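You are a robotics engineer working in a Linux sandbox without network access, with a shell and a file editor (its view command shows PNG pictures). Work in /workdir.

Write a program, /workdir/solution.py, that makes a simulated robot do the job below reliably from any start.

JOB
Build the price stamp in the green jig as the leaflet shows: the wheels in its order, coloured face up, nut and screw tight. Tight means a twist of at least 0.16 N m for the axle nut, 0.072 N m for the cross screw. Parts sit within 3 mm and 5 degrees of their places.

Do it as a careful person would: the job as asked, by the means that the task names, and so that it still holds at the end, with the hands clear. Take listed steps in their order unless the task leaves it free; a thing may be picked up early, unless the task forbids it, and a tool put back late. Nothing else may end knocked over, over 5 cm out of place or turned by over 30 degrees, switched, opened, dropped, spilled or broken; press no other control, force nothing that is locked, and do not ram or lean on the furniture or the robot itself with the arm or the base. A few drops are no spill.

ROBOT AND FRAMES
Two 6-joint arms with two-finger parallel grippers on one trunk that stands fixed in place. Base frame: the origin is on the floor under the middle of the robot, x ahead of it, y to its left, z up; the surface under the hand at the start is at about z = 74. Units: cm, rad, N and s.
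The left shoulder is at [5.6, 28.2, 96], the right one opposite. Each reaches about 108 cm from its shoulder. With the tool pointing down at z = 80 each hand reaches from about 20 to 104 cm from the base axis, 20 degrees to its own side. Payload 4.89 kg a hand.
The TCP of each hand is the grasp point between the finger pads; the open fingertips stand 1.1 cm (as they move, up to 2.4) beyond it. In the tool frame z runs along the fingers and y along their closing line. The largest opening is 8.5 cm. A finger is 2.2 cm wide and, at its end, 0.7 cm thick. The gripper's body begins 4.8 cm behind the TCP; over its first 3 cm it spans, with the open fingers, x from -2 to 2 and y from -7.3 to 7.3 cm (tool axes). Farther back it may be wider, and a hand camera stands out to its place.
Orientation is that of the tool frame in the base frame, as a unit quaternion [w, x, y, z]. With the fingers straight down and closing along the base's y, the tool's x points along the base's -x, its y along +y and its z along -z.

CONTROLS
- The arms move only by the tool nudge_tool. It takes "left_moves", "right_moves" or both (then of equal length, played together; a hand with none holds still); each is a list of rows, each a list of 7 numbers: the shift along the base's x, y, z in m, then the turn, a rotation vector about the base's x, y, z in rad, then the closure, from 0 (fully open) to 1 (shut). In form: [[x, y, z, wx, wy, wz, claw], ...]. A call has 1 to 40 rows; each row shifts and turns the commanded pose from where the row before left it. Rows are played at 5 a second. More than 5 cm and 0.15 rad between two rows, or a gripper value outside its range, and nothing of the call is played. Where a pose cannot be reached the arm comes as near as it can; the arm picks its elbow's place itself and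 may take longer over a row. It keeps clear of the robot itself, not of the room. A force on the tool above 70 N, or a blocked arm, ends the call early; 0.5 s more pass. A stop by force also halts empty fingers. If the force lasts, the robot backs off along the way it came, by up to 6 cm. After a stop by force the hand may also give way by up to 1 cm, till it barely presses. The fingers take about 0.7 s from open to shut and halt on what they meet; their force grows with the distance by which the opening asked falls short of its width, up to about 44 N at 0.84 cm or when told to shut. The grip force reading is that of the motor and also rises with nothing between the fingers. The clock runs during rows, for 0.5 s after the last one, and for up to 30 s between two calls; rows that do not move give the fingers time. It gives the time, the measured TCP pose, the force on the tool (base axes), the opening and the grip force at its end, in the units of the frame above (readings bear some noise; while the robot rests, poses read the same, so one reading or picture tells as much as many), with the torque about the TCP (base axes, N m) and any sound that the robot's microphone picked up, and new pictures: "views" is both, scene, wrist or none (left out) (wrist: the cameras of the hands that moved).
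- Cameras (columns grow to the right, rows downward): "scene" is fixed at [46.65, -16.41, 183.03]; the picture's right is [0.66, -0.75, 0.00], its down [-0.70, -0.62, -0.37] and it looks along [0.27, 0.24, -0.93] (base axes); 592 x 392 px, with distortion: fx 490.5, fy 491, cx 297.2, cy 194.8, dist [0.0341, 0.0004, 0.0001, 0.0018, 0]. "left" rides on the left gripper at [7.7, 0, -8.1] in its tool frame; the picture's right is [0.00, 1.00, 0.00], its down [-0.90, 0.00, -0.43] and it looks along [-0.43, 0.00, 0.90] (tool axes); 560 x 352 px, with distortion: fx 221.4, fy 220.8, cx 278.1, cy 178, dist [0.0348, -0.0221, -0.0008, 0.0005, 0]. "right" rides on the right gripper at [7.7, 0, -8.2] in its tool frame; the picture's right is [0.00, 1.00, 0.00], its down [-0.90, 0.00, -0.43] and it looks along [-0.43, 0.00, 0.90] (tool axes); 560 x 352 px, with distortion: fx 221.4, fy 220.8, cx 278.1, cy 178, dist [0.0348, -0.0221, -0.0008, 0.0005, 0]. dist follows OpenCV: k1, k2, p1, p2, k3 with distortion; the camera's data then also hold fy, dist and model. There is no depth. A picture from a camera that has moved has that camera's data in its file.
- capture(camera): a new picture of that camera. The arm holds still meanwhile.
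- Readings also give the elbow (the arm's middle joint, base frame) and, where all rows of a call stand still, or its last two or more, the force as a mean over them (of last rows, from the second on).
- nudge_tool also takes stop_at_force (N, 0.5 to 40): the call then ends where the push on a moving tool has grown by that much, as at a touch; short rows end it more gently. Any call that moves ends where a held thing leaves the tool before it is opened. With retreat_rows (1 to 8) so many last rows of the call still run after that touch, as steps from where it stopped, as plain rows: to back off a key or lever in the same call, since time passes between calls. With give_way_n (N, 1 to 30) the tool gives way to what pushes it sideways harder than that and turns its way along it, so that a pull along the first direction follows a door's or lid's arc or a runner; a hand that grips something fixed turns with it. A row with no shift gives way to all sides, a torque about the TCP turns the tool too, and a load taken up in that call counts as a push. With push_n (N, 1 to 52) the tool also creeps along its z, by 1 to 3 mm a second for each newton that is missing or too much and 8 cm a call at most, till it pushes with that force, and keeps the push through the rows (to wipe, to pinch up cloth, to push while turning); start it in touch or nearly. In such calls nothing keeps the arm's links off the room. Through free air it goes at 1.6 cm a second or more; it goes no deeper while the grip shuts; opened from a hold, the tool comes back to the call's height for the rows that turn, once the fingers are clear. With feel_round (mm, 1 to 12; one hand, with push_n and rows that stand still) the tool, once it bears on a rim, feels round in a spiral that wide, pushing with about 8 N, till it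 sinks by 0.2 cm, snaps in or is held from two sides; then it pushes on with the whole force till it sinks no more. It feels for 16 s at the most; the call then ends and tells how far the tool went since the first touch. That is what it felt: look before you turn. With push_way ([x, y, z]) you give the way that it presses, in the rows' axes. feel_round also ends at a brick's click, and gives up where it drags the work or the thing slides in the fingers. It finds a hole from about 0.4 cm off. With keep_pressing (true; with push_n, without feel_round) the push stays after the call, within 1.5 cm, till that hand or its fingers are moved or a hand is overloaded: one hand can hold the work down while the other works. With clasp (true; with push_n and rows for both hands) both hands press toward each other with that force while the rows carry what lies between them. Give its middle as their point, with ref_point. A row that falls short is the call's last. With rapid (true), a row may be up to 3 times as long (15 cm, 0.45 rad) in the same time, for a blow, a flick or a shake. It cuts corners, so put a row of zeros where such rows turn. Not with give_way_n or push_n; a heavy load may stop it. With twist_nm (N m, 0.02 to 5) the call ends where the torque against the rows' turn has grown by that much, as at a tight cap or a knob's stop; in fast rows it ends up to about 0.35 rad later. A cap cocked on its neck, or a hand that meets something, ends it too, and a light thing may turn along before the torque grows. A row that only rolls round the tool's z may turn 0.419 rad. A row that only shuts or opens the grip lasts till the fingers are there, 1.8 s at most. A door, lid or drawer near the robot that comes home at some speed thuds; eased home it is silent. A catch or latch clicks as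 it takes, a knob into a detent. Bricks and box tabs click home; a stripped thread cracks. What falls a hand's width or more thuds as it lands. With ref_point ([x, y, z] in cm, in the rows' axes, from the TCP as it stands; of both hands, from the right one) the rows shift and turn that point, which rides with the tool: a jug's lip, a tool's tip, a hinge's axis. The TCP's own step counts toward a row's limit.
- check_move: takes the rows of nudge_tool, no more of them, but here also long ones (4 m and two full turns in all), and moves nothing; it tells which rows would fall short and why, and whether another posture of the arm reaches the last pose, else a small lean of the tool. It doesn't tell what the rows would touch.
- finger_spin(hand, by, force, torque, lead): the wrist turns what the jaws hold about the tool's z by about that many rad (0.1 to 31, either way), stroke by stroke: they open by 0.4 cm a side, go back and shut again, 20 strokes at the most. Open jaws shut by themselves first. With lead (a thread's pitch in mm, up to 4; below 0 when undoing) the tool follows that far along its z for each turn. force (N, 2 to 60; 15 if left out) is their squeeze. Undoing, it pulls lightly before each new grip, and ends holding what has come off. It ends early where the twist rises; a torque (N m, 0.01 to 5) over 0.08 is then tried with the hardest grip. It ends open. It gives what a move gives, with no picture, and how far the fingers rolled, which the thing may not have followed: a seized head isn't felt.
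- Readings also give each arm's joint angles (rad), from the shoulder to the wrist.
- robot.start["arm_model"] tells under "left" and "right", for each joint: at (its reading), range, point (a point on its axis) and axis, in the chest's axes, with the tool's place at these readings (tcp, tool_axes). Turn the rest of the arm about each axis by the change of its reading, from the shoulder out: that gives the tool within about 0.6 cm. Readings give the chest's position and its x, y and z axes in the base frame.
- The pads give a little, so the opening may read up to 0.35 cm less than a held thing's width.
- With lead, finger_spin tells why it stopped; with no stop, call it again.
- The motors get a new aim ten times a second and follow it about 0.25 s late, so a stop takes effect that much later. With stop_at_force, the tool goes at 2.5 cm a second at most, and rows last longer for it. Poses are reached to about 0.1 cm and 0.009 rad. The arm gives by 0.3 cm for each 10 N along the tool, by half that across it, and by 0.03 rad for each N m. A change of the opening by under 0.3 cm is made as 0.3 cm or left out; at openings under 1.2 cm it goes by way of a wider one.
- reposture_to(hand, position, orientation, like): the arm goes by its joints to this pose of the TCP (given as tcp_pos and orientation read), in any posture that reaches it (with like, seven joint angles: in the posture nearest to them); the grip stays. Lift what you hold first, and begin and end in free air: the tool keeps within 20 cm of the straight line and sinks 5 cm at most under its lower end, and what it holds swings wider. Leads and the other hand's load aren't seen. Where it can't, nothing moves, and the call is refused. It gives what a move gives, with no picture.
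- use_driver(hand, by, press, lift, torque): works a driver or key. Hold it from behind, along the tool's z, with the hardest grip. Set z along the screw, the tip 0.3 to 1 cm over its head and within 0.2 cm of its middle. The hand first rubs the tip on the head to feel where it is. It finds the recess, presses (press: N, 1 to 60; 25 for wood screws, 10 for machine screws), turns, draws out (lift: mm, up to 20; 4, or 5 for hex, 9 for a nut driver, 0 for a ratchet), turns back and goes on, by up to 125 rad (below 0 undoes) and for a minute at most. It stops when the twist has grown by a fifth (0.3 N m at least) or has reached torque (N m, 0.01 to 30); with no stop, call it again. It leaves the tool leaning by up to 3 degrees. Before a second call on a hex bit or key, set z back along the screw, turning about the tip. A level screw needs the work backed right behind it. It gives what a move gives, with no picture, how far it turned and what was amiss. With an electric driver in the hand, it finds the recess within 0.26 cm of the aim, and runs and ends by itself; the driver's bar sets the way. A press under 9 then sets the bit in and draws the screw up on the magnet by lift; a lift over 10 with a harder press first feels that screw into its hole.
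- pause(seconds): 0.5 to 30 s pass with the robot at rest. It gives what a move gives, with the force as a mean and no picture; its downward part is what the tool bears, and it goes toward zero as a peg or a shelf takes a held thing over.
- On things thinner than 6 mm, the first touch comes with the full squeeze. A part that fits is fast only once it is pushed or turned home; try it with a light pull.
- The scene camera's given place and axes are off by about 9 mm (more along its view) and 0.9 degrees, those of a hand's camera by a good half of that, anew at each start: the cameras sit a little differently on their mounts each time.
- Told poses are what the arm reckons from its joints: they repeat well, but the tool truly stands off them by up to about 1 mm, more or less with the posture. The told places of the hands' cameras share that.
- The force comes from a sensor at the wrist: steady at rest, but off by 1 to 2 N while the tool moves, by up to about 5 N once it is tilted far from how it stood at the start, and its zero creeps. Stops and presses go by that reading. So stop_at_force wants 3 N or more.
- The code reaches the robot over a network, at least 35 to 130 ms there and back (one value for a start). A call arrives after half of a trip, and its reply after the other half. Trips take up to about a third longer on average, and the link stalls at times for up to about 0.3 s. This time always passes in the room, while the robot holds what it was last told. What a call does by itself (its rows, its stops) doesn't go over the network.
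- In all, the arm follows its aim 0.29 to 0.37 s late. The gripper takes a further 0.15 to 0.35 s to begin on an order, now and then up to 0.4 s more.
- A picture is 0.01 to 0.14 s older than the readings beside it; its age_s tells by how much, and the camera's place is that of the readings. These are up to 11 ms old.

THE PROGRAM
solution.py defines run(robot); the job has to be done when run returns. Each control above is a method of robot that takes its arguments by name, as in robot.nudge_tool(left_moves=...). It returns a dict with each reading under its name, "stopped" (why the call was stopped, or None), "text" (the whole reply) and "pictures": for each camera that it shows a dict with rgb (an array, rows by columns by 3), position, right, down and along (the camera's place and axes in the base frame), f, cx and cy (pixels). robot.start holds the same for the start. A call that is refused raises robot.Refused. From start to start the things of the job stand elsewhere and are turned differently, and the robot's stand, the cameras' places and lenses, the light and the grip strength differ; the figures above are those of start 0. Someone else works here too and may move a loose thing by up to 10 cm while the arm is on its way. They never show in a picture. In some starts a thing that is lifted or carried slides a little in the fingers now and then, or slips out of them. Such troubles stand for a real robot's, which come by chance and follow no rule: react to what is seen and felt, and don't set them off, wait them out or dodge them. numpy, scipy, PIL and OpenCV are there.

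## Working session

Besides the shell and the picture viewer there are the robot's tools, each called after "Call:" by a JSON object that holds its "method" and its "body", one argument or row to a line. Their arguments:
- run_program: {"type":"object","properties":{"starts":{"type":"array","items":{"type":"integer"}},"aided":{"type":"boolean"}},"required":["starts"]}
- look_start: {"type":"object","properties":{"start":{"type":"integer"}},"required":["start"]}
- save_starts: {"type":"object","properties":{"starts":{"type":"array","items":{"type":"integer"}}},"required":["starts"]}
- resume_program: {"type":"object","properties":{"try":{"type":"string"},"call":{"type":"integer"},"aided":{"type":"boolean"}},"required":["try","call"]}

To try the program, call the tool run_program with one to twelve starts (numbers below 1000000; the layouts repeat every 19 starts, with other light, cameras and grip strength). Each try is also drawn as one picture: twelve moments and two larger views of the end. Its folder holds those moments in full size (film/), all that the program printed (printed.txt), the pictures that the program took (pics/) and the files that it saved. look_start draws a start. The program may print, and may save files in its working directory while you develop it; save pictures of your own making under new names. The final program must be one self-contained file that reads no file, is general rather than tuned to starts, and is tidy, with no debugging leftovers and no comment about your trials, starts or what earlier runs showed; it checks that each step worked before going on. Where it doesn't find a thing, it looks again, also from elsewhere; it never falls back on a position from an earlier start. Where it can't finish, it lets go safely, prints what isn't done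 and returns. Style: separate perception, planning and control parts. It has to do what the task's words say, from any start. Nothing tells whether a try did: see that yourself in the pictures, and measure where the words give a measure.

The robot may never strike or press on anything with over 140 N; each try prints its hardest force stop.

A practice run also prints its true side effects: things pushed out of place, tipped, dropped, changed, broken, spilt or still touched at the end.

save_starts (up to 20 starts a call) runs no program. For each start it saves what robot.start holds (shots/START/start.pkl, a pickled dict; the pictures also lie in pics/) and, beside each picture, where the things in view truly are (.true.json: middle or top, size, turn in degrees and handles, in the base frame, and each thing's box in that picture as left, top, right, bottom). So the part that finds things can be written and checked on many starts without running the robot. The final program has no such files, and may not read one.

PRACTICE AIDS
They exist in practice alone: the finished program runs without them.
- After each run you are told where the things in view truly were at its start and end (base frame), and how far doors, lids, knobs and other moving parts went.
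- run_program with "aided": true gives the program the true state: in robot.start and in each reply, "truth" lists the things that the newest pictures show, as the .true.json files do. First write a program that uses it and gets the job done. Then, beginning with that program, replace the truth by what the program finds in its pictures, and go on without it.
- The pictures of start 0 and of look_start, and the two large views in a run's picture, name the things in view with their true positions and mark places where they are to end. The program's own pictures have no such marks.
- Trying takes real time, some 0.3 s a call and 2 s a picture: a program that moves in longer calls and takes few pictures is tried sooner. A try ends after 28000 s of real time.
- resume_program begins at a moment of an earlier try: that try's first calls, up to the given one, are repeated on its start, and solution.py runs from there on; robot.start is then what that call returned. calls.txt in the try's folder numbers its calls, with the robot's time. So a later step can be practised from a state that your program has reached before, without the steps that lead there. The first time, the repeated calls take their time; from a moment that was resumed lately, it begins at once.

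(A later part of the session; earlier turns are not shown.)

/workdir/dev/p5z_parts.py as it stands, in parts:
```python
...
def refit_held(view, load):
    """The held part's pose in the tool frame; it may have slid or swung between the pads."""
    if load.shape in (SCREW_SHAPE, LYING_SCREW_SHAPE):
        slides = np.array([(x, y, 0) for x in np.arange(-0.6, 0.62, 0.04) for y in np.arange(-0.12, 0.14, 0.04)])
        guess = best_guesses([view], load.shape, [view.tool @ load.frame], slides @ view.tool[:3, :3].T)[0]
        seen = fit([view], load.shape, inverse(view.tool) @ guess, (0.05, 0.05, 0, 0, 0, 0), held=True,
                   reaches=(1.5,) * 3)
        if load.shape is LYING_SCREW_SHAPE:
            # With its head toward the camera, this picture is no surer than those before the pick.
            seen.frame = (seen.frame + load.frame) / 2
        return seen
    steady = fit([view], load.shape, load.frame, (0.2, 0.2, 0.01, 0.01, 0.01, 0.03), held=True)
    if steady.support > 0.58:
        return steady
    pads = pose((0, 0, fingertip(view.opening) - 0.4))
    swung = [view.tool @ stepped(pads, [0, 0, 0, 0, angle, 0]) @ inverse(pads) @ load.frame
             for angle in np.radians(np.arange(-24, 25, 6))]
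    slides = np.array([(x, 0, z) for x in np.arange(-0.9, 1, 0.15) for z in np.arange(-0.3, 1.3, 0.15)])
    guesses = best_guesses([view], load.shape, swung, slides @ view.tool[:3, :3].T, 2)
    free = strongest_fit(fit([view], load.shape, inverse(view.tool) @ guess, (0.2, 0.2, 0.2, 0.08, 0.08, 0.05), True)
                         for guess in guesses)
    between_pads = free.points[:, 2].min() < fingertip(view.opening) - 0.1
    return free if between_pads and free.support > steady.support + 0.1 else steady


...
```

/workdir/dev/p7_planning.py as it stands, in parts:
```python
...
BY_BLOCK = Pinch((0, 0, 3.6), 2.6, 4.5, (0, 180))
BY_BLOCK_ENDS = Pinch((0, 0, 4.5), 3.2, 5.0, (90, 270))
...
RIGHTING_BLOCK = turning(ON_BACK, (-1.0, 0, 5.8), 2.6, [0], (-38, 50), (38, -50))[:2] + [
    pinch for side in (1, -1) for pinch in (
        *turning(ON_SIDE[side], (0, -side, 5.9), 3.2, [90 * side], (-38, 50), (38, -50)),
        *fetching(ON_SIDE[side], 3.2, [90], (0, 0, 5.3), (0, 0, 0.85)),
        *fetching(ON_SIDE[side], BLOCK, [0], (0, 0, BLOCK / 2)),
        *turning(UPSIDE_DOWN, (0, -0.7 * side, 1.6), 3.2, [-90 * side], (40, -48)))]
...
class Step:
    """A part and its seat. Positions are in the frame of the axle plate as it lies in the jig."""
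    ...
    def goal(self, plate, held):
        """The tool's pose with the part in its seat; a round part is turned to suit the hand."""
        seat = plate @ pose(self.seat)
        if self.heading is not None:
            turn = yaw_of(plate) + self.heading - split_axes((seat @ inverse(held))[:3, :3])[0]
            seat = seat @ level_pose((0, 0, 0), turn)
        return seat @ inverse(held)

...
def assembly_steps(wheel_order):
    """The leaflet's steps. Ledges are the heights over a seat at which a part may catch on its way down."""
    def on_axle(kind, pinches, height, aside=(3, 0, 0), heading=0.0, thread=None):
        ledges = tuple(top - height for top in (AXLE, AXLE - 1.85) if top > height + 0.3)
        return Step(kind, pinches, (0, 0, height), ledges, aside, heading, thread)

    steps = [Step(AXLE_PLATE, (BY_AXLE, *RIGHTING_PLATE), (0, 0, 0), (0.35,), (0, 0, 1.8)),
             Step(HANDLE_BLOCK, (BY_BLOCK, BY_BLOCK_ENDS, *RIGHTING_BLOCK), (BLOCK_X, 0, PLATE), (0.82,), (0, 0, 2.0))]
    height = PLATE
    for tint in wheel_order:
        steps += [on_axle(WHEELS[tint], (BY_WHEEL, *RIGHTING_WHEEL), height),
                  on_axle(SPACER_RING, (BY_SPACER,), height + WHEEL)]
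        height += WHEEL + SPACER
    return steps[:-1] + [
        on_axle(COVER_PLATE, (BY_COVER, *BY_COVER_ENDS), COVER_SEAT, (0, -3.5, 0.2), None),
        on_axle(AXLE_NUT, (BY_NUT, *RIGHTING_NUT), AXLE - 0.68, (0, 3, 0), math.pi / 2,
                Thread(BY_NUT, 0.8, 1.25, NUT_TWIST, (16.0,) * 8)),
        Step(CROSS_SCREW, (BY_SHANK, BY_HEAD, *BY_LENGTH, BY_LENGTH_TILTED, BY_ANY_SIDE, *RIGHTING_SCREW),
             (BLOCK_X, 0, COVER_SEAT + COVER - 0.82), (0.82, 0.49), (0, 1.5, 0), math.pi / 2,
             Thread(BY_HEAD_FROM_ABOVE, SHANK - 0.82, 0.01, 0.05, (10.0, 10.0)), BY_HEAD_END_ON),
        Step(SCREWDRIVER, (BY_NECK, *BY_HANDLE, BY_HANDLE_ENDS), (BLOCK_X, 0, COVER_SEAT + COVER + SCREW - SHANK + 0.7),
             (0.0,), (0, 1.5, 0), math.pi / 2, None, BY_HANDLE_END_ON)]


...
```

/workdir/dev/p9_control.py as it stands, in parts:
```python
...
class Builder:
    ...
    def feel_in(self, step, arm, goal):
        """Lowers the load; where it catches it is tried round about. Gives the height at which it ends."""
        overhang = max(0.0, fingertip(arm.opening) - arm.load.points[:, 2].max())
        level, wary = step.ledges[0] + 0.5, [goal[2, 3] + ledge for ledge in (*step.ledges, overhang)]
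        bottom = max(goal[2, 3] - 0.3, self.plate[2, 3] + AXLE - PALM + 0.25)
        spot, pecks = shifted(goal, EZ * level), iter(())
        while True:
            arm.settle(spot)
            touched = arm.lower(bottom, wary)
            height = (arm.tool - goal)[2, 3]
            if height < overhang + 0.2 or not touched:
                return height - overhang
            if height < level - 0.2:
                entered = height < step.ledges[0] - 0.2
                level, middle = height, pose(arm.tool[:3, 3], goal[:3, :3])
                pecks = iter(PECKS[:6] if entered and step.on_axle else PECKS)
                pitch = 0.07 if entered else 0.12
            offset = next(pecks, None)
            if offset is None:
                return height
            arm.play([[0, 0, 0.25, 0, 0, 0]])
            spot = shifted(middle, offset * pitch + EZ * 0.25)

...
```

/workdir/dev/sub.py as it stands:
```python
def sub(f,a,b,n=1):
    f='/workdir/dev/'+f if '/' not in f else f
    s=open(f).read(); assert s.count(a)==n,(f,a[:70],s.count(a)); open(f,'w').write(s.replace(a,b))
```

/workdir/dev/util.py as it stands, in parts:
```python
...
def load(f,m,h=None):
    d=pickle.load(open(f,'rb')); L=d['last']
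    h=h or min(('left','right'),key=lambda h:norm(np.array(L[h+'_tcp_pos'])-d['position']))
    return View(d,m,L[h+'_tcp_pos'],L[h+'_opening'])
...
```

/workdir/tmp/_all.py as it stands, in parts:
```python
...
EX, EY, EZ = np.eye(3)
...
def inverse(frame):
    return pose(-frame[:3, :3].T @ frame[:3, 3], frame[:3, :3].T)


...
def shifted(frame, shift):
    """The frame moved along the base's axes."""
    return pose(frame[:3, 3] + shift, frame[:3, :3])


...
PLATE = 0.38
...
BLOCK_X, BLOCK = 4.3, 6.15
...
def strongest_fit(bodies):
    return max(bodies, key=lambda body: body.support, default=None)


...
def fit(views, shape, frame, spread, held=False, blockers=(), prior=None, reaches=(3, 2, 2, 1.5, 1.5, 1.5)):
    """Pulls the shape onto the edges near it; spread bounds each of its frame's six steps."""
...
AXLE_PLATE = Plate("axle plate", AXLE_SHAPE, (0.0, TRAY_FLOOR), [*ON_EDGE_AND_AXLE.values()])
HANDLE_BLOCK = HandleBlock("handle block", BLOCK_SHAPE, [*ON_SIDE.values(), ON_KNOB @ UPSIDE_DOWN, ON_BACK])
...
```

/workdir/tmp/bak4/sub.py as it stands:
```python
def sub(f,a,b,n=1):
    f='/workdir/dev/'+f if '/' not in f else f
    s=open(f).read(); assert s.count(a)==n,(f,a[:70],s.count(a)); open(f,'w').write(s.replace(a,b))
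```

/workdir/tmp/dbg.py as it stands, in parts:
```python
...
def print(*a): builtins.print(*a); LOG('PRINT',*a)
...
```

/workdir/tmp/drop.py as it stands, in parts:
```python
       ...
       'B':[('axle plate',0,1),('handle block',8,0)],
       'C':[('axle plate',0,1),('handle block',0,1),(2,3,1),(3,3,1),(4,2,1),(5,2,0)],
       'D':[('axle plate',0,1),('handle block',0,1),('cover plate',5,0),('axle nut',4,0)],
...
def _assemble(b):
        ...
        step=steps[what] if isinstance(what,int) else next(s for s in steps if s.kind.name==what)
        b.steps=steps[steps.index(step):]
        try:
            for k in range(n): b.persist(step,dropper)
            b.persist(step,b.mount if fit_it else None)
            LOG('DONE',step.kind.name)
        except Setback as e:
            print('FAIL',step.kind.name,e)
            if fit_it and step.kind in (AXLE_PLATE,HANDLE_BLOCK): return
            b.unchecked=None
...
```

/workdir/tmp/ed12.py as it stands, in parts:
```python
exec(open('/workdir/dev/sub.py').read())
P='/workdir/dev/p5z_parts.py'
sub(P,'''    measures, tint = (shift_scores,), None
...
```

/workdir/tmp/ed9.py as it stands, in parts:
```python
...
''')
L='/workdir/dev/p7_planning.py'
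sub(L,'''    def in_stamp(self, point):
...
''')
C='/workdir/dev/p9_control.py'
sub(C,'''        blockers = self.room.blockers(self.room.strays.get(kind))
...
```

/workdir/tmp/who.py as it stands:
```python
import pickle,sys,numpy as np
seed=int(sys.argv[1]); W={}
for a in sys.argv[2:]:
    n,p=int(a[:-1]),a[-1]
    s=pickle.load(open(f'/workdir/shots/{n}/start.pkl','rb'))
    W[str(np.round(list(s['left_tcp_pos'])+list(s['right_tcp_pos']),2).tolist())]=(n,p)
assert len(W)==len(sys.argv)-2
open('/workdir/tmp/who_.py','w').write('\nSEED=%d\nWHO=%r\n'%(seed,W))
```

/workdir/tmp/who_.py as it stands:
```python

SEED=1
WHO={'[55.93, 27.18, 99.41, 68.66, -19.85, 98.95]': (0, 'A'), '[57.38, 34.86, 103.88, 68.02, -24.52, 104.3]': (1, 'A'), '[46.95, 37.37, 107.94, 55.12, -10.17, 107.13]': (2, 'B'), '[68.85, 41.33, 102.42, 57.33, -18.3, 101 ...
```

```bash
cd /workdir; python3 - <<'E'
exec(open('/workdir/dev/sub.py').read())
sub('/workdir/dev/p5z_parts.py','''    free = strongest_fit(fit([view], load.shape, inverse(view.tool) @ guess, (0.2, 0.2, 0.2, 0.08, 0.08, 0.05), True)
                         for guess in guesses)
''','''    spread = (0.2, 0.2, 0.2, 0.08, 0.08, 0.05)
    free = strongest_fit(fit([view], load.shape, inverse(view.tool) @ guess, spread, held=True) for guess in guesses)
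''')
E
for s in 121 124; do echo == $s; grep -n -B28 -A6 "PRINT" runs/048_start$s/log.txt | cut -c1-160 | head -62; done
```

```text
== 121
7-   136 #78  seen handle block 1 [ 56.03 -11.94  74.17] y-74.0 l7.1 z [ 0.03 -0.12  0.99] s0.79 [76, 78] | true handle block [57.0, -15.3, 76.9] y-74.0 l7
8-   136 #78 STEP axle plate 
9-   144 #82  seen axle plate 1 [ 73.75 -16.01  74.5 ] y-14.3 l0.0 z [-0.  0.  1.] s0.89 [80, 82] | true axle plate [76.0, -16.6, 78.7] y-14.0 l0
10-   144 #82  grasp right [ 73.75 -16.01  82.72] h61 t0 w 0.8 direct leeway 3.41 848 0.3s
11-   154 #90   again [ 0.   -0.04 -0.01] s0.80
12-   158 #91     lower free [ 73.71 -16.01  82.7 ] over last -0.02 op 3.04
13-   158 #91   at [ 73.71 -16.01  82.7 ] h61 t0
14-   160 #92   shut right 0.8 gf 28.4
15-   169 #96   held 96 [-0.01  0.01 -0.  ] [-0.   -0.19  0.08] s0.74
16-   169 #96   stamp [-0.05  0.    0.  ] s0.90
17-   169 #96   goal [74.75  3.47 83.17] h-15 t0 seat [74.76  3.49 74.97] y-90.0 l0.0
18-   185 #102   nest 0.06 [0.7 0.9 0.1]
19-   196 #110   check [74.72  3.46 74.95] y-90.3 l0.2 off [ 0.02 -0.09 -0.02] s0.74 [108, 110] | true axle plate [74.8, 1.2, 79.2] y-90.0 l0
20-   196 #110 STEP handle block 
21-   203 #114  seen handle block 1 [ 56.02 -11.94  74.19] y-74.1 l7.2 z [ 0.03 -0.12  0.99] s0.77 [112, 114] | true handle block [57.0, -15.3, 76.9] y-74.0 l7
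22-   203 #114  grasp right [ 56.19 -12.67  80.12] h-74 t7 w 2.6 direct leeway 1.21 351 0.1s
23-   217 #122   again [ 0.04 -0.    0.01] s0.84
24-   221 #123     lower free [ 56.2  -12.61  80.13] over last 0.01 op 4.52
25-   221 #123   at [ 56.2  -12.61  80.13] h-74 t8
26-   223 #124   shut right 2.6 gf 28.2
27-   231 #128   held 128 [-0.08 -0.01 -0.03] [ 0.3  -0.59 -0.08] s0.82
28-   231 #128   stamp [ 0.04  0.06 -0.  ] s0.93
29-   231 #128   goal [74.72 -0.7  81.31] h-90 t1 seat [74.74 -0.78 75.35] y-90.3 l0.0
30-   237 #133     lower touch [74.73 -0.62 82.55] over last 1.24 op 2.6
31-   243 #137   held 137 [ 0.03 -0.01 -0.02] [0.1  0.06 0.04] s0.86
32-   243 #137   stamp [ 0.05  0.05 -0.01] s0.94
33-   243 #137   goal [74.72 -0.73 81.29] h-90 t1 seat [74.74 -0.78 75.35] y-90.4 l0.0
34-   249 #142     lower touch [74.69 -0.64 82.54] over last 1.25 op 2.6
35:   250 #143 PRINT handle block: it would not go in; trying again
36-   250 #143  lay at [56.91 -0.02 80.17] h-120 t19 0.5s
37-   262 #146     lower touch [56.96 -0.03 80.24] over last 0.07 op 2.6
38-   277 #154  seen handle block 1 [57.95  1.48 74.41] y-120.0 l17.5 z [-0.15 -0.26  0.95] s0.94 [152, 154] | true handle block [56.0, -1.9, 76.5] y-120.0 l18
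39-   277 #154  grasp right [57.03 -0.06 80.11] h60 t18 w 2.6 direct leeway 3.02 74 0.1s
40-   287 #162   again [-0.03 -0.   -0.02] s0.78
41-   292 #163     lower free [57.06 -0.07 80.12] over last 0.01 op 4.48
--
224-  1442 #604   held 604 [ 0.03 -0.02 -0.01] [ 0.45 -0.06 -1.39] s0.67
225-  1457 #612   at [55.68 -6.52 90.76] h1 t39
226-  1459 #613   shut left 3.12 gf 27.8
227-  1474 #620   held 620 [-0.03  0.04 -0.  ] [-0.24  0.25 -1.8 ] s0.82
228-  1474 #620   stamp [ 0.1   0.11 -0.  ] s0.88
229-  1474 #620   goal [74.72 -0.77 91.5 ] h1 t1 seat [74.87 -0.77 83.01] y93.4 l0.0
230-  1535 #625    driver [74.68, -0.71, 91.23] [0.7, 0.0, -0.8] [0.02, 0.09, 0.0] op 3.12 turned: 13.579
231-  1542 #628   held 628 [ 0.01 -0.01 -0.  ] [ 0.08  0.23 -1.16] s0.86
232-  1542 #628   stamp [ 0.13  0.1  -0.  ] s0.82
233-  1542 #628   goal [74.65 -0.78 91.5 ] h-0 t1 seat [74.83 -0.78 83.01] y93.6 l0.0
234-  1569 #630    STOP use_driver the twist has grown
235-  1569 #630    driver [74.71, -0.71, 90.66] [0.0, -0.2, 0.8] [0.01, 0.07, -0.01] op 3.12 turned: 4.416 / stopped: the twist has grown
236-  1574 #633   held 633 [-0.02  0.01 -0.  ] [-0.05 -0.12 -0.89] s0.86
237-  1574 #633   stamp [ 0.15  0.09 -0.  ] s0.88
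238-  1574 #633   goal [74.61 -0.79 91.5 ] h-1 t1 seat [74.79 -0.78 83.01] y93.6 l0.0
239-  1592 #638    STOP use_driver the twist has grown
240-  1592 #638    driver [74.68, -0.65, 90.69] [1.3, -0.1, 0.3] [0.02, 0.13, 0.01] op 3.12 turned: 0.052 / stopped: the twist has grown
241-  1598 #641   held 641 [-0.01 -0.08  0.  ] [ 0.58 -0.04 -0.59] s0.87
242-  1612 #646   at [ 55.98 -10.28  88.65] h-88 t45
243-  1614 #647   shut right 2.84 gf 27.9
244-  1621 #652   held 652 [-0.04 -0.    0.01] [ 0.35 -1.   -0.21] s0.81
245-  1634 #656     lower touch [ 62.05 -28.87  77.41] over last 0.10 op 2.84
246-  1647 #664   check [74.76 -0.76 75.3 ] y-92.2 l0.1 off [-0.04  0.01 -0.05] s0.79 [662, 664] | true handle block [74.7, -3.9, 78.5] y-92.0 l0
247-  1647 #664   cover [74.8   3.51 81.66] y-90.9 l1.5 s0.79 | true cover plate [74.8, 1.2, 81.8] y-91.0 l0
248-  1668 #674     lower free [74.75 -7.12 80.08] over last 0.06 op 4.4
249-  1670 #675   shut left 2.8 gf 27.8
== 124
1-    66 #43 jig [64.81 13.49 74.  ] y-90.1 l0.0 0.84 easel [77.1  20.32 74.09] y-96.3 l0.0 walls [np.float64(68.0), np.float64(99.1)]
2-    74 #45 order ['red', 'blue', 'blue', 'yellow', 'yellow']
3-   108 #70 survey () [47, 49, 51, 53, 55, 57, 60, 62, 64, 66, 68, 70]
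4-   108 #70  leads axle plate Plate 12 [([48.0, 4.0], 0.9), ([52.0, -16.0], 0.59), ([52.0, -16.0], 0.45), ([48.0, 4.0], 0.43)] 8s
5-   122 #74  seen axle plate 1 [48.02  6.7  74.  ] y-93.3 l0.0 z [-0.  0.  1.] s0.84 [72, 74] | true axle plate [47.9, 4.4, 78.2] y-94.0 l0
6-   122 #74  leads handle block HandleBlock 12 [([45.0, -16.0], 0.85), ([53.0, -27.0], 0.1), ([53.0, -29.0], 0.06), ([49.0, 44.0], 0.03)] 6s
7-   135 #78  seen handle block 1 [ 41.07 -14.95  74.14] y-11.2 l7.1 z [ 0.12 -0.02  0.99] s0.84 [76, 78] | true handle block [44.6, -15.6, 76.9] y-11.0 l8
8-   135 #78 STEP axle plate 
9-   141 #82  seen axle plate 1 [48.02  6.71 74.  ] y-93.5 l0.0 z [-0.  0.  1.] s0.84 [80, 82] | true axle plate [47.9, 4.4, 78.2] y-94.0 l0
10-   141 #82  grasp right [48.02  6.71 82.22] h12 t0 w 0.8 direct leeway 4.29 283 0.3s
11-   153 #90   again [-0.03  0.01 -0.  ] s0.80
12-   157 #91     lower free [48.02  6.65 82.16] over last -0.06 op 3.0
13-   157 #91   at [48.02  6.65 82.16] h11 t0
14-   159 #92   shut right 0.81 gf 41.8
15-   167 #96   held 96 [ 0.02  0.05 -0.  ] [ 0.13 -0.38  0.19] s0.69
16-   167 #96   stamp [-0.06  0.03 -0.03] s0.85
17-   167 #96   goal [64.83 13.48 83.11] h15 t1 seat [64.75 13.52 74.95] y-90.0 l0.0
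18-   169 #97    STOP nudge_tool stopped in row 4 (right hand): the held thing left the tool; the commanded pose is now the measured one
19-   182 #104   check [64.49 13.12 75.38] y-90.2 l7.9 off [ 0.36 -0.32  0.41] s0.42 [102, 104] | true axle plate [63.7, 10.8, 79.5] y-84.0 l0
20-   188 #108   check [64.75 13.38 75.36] y-94.5 l9.4 off [ 0.11 -0.07  0.38] s0.50 [106, 108] | true axle plate [63.7, 10.8, 79.5] y-84.0 l0
21:   188 #108 PRINT axle plate: it is not in its seat; trying again
22-   198 #113  leads axle plate Plate 2 [([64.0, 11.0], 0.85), ([64.0, 11.0], 0.85), ([64.0, 10.0], 0.47), ([62.0, 9.0], 0.39)] 3s
23-   208 #117  seen axle plate 2 [63.49 13.09 75.18] y-83.8 l0.0 z [-0.  0.  1.] s0.87 [115, 117] | true axle plate [63.7, 10.8, 79.5] y-84.0 l0
24-   208 #117  grasp left [63.49 13.09 83.4 ] h-9 t0 w 0.8 direct leeway 5.70 220 0.4s
25-   220 #125   again [-0.01  0.    0.02] s0.83
26-   225 #126     lower free [63.55 13.07 83.38] over last -0.02 op 2.97
27-   225 #126   at [63.55 13.07 83.38] h-9 t1
--
32-   250 #137   nest -0.07 [ 0.5 -1.1  4.6]
33-   262 #145   check [64.78 13.54 75.  ] y-90.1 l0.1 off [-0.05 -0.04  0.02] s0.83 [143, 145] | true axle plate [64.8, 11.2, 79.2] y-90.0 l0
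34-   262 #145 STEP handle block 
35-   274 #152  seen handle block 1 [ 41.08 -14.91  74.1 ] y-11.3 l7.2 z [ 0.12 -0.02  0.99] s0.80 [150, 152] | true handle block [44.6, -15.6, 76.9] y-11.0 l8
36-   274 #152  grasp right [ 41.81 -15.06  80.02] h-11 t7 w 2.6 direct leeway 2.09 817 0.2s
37-   286 #160   again [0.04 0.01 0.04] s0.83
38-   291 #161     lower free [ 41.78 -15.04  80.  ] over last -0.02 op 4.51
39-   291 #161   at [ 41.78 -15.04  80.  ] h-11 t7
40-   293 #162   shut right 2.59 gf 41.8
41-   302 #166   held 166 [-0.14  0.07 -0.02] [-0.22 -0.58  0.17] s0.76
42-   302 #166   stamp [ 0.06  0.05 -0.  ] s0.97
43-   302 #166   goal [64.75  9.38 81.18] h-90 t1 seat [64.81  9.29 75.35] y-90.3 l0.0
44-   309 #171     lower touch [64.81  9.37 82.23] over last 1.05 op 2.59
45-   316 #177     lower touch [64.98  9.44 82.37] over last 1.19 op 2.59
46-   323 #183     lower touch [64.73  9.34 82.17] over last 0.99 op 2.59
47-   330 #189     lower touch [64.92  9.42 82.38] over last 1.20 op 2.59
48-   339 #195     lower touch [64.75  9.25 81.22] over last 0.04 op 2.59
49-   352 #203   check [64.75  9.32 75.32] y-90.4 l0.4 off [-0.08 -0.01 -0.03] s0.84 [201, 203] | true handle block [64.7, 6.1, 78.5] y-90.0 l0
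50-   352 #203 STEP red wheel 
51-   352 #203  leads red wheel Wheel 12 [([55.0, 14.0], 0.84), ([54.0, -26.0], 0.21), ([54.0, -25.0], 0.0)] 2s
52-   364 #208  seen red wheel 1 [55.06 13.75 74.  ] y29.0 l0.0 z [-0.  0.  1.] s0.88 [206, 208] | true type wheel [55.1, 13.8, 74.4] y-114.0 l0
53-   364 #208  grasp left [55.06 13.75 76.4 ] h29 t0 w 3.95 direct leeway 0.51 8 0.7s
54-   375 #214   again [-0.01  0.01 -0.02] s0.95
55-   378 #215     lower free [55.05 13.69 76.41] over last 0.01 op 5.13
56-   378 #215   at [55.05 13.69 76.41] h29 t0
57-   380 #216   shut left 3.92 gf 41.0
58-   385 #218    STOP nudge_tool stopped in row 12 (left hand): the held thing left the tool; the commanded pose is now the measured one
59-   385 #218    TEXT heard: thud
60:   385 #218 PRINT red wheel: it slipped out of the fingers; trying again
61-   395 #225  leads red wheel Wheel 2 [([58.0, 13.0], 0.93), ([59.0, 13.0], 0.2)] 1s
62-   402 #229  seen red wheel 2 [57.63 12.93 74.  ] y24.0 l0.0 z [-0.  0.  1.] s0.90 [227, 229] | true type wheel [57.6, 12.9, 74.4] y-156.0 l0
63-   402 #229  grasp left [57.63 12.93 76.4 ] h-6 t0 w 3.95 direct leeway 0.85 34 0.4s
64-   417 #237   again [-0.03  0.03  0.  ] s0.95
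65-   420 #238     lower free [57.68 12.96 76.47] over last 0.07 op 5.13
```

```bash
cd /workdir; python3 - <<'E'
import glob,re,collections
import numpy as np
H=collections.defaultdict(list); N=collections.Counter()
for f in sorted(glob.glob('runs/04[2-8]_start*/log.txt')):
    step=None; ins=False; seq=[]
    for l in open(f):
        if ' STEP ' in l: step=l.split('STEP ')[1].strip()
        if '  goal ' in l: ins=True; seq=[]; H[step].append((f[5:17],seq))
        elif 'lower' in l and ins:
            m=re.search(r'lower (\w+) .*over last (\S+)',l)
            if m: seq.append(m.group(2) if m.group(1)=='touch' else 'f'+m.group(2))
        elif any(w in l for w in ('check','PRINT','lay at','spin','driver','seen')): ins=False
for k in H:
    L=[s for r,s in H[k] if s]
    print(k,len(L),'first-try',sum(len(s)==1 and float(s[0].strip('f'))<0.3 for s in L),'lens',sorted(collections.Counter(map(len,L)).items()))
for k in ('handle block','cover plate','cross screw'):
  print(k)
  for r,s in H[k]:
    if len(s)>1 or s and float(s[0].strip('f'))>0.3: print('  ',r,' '.join(s))
E
```

```text
screwdriver 0 first-try 0 lens []
axle plate 0 first-try 0 lens []
handle block 50 first-try 41 lens [(1, 47), (2, 1), (5, 1), (20, 1)]
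red wheel 34 first-try 0 lens [(1, 19), (2, 3), (3, 2), (4, 2), (5, 2), (6, 2), (7, 4)]
spacer 139 first-try 57 lens [(1, 73), (2, 11), (3, 11), (4, 5), (5, 9), (6, 5), (7, 21), (9, 1), (11, 1), (26, 1), (27, 1)]
blue wheel 75 first-try 45 lens [(1, 45), (2, 4), (3, 5), (4, 3), (5, 2), (6, 5), (7, 10), (8, 1)]
yellow wheel 62 first-try 34 lens [(1, 34), (2, 2), (3, 5), (4, 3), (5, 5), (6, 4), (7, 6), (9, 1), (10, 1), (12, 1)]
cover plate 30 first-try 29 lens [(1, 29), (3, 1)]
axle nut 30 first-try 27 lens [(1, 27), (2, 2), (5, 1)]
cross screw 30 first-try 15 lens [(1, 15), (2, 1), (3, 6), (8, 1), (9, 4), (15, 2), (16, 1)]
handle block
   043_start85/ 1.37
   045_start104 0.74 0.38 0.35 0.34 0.36 0.33 0.26 0.31 0.31 0.29 0.29 0.29 0.22 0.28 0.29 0.25 0.26 0.28 0.23 0.32
   045_start105 1.16
   045_start105 1.16
   045_start97/ 0.37 -0.00
   047_start10/ 1.23
   048_start121 1.24
   048_start121 1.25
   048_start124 1.05 1.19 0.99 1.20 0.04
cover plate
   048_start119 1.85 1.85 -0.05
cross screw
   043_start82/ 0.53 0.54 0.02
   043_start83/ 0.91 0.98 0.61 0.60 0.59 0.58 0.59 0.60 0.58 0.58 0.60 0.59 0.57 0.59 0.59 0.08
   043_start85/ 0.49 0.48 -0.03
   044_start86/ 0.49 0.51 -0.01
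   045_start100 0.55 0.55 0.53 0.54 0.54 0.52 0.55 0.55 0.01
   045_start101 0.52 0.53 0.01
   045_start102 0.58 0.60 0.11
   045_start105 0.56 0.54 0.55 0.55 0.53 0.54 0.53 0.56 0.55 0.56 0.56 0.55 0.55 0.55 0.05
   045_start94/ 0.44 -0.07
   045_start96/ 0.83 0.84 0.43 0.43 0.45 0.40 0.45 0.44 -0.08
   045_start99/ 0.45 0.45 0.44 0.43 0.44 0.45 0.43 0.46 -0.09
   048_start119 0.98 0.98 0.08
   048_start126 0.45 0.49 0.49 0.48 0.46 0.48 0.48 0.49 -0.03
   048_start128 0.37 0.36 0.36 0.36 0.36 0.37 0.35 -0.14
   048_start129 0.61 0.62 0.62 0.60 0.61 0.61 0.61 0.61 0.62 0.60 0.60 0.61 0.61 0.60 0.09
```

```bash
cd /workdir; python3 - <<'E'
exec(open('/workdir/dev/sub.py').read())
sub('/workdir/dev/p7_planning.py','''             Step(HANDLE_BLOCK, (BY_BLOCK, BY_BLOCK_ENDS, *RIGHTING_BLOCK), (BLOCK_X, 0, PLATE), (0.82,), (0, 0, 2.0))]
''','''             Step(HANDLE_BLOCK, (BY_BLOCK, BY_BLOCK_ENDS, *RIGHTING_BLOCK), (BLOCK_X, 0, PLATE), (1.2, 0.8),
                  (0, 0, 1.6))]
''')
sub('/workdir/dev/p9_control.py','''        level, wary = step.ledges[0] + 0.5, [goal[2, 3] + ledge for ledge in (*step.ledges, overhang)]
''','''        level, wary = math.inf, [goal[2, 3] + ledge for ledge in (*step.ledges, overhang)]
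''')
sub('/workdir/dev/p9_control.py','''        spot, pecks = shifted(goal, EZ * level), iter(())
''','''        spot = shifted(goal, EZ * (step.ledges[0] + 0.5))
''')
sub('/workdir/tmp/drop.py','''if fit_it and step.kind in (AXLE_PLATE,HANDLE_BLOCK): return''','''if fit_it: return''')
sub('/workdir/tmp/drop.py','''(2,3,1),(3,3,1),(4,2,1),(5,2,0)''','''(2,3,1),(3,2,1),(4,3,1),(5,3,0)''')
E
python3 tmp/who.py 7 12A 13B 14C 15C 16C 17D 18D 0D 1E 2E 3C 4A; dev/mk.sh tmp/dbg.py tmp/drop.py tmp/who_.py; awk 'length>120' dev/p*.py; sed -n '/def feel_in/,/def screw_down/p' dev/p9_control.py
```

```text
    def feel_in(self, step, arm, goal):
        """Lowers the load; where it catches it is tried round about. Gives the height at which it ends."""
        overhang = max(0.0, fingertip(arm.opening) - arm.load.points[:, 2].max())
        level, wary = math.inf, [goal[2, 3] + ledge for ledge in (*step.ledges, overhang)]
        bottom = max(goal[2, 3] - 0.3, self.plate[2, 3] + AXLE - PALM + 0.25)
        spot = shifted(goal, EZ * (step.ledges[0] + 0.5))
        while True:
            arm.settle(spot)
            touched = arm.lower(bottom, wary)
            height = (arm.tool - goal)[2, 3]
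            if height < overhang + 0.2 or not touched:
                return height - overhang
            if height < level - 0.2:
                entered = height < step.ledges[0] - 0.2
                level, middle = height, pose(arm.tool[:3, 3], goal[:3, :3])
                pecks = iter(PECKS[:6] if entered and step.on_axle else PECKS)
                pitch = 0.07 if entered else 0.12
            offset = next(pecks, None)
            if offset is None:
                return height
            arm.play([[0, 0, 0.25, 0, 0, 0]])
            spot = shifted(middle, offset * pitch + EZ * 0.25)

    def screw_down(self, arm, part, thread):
```

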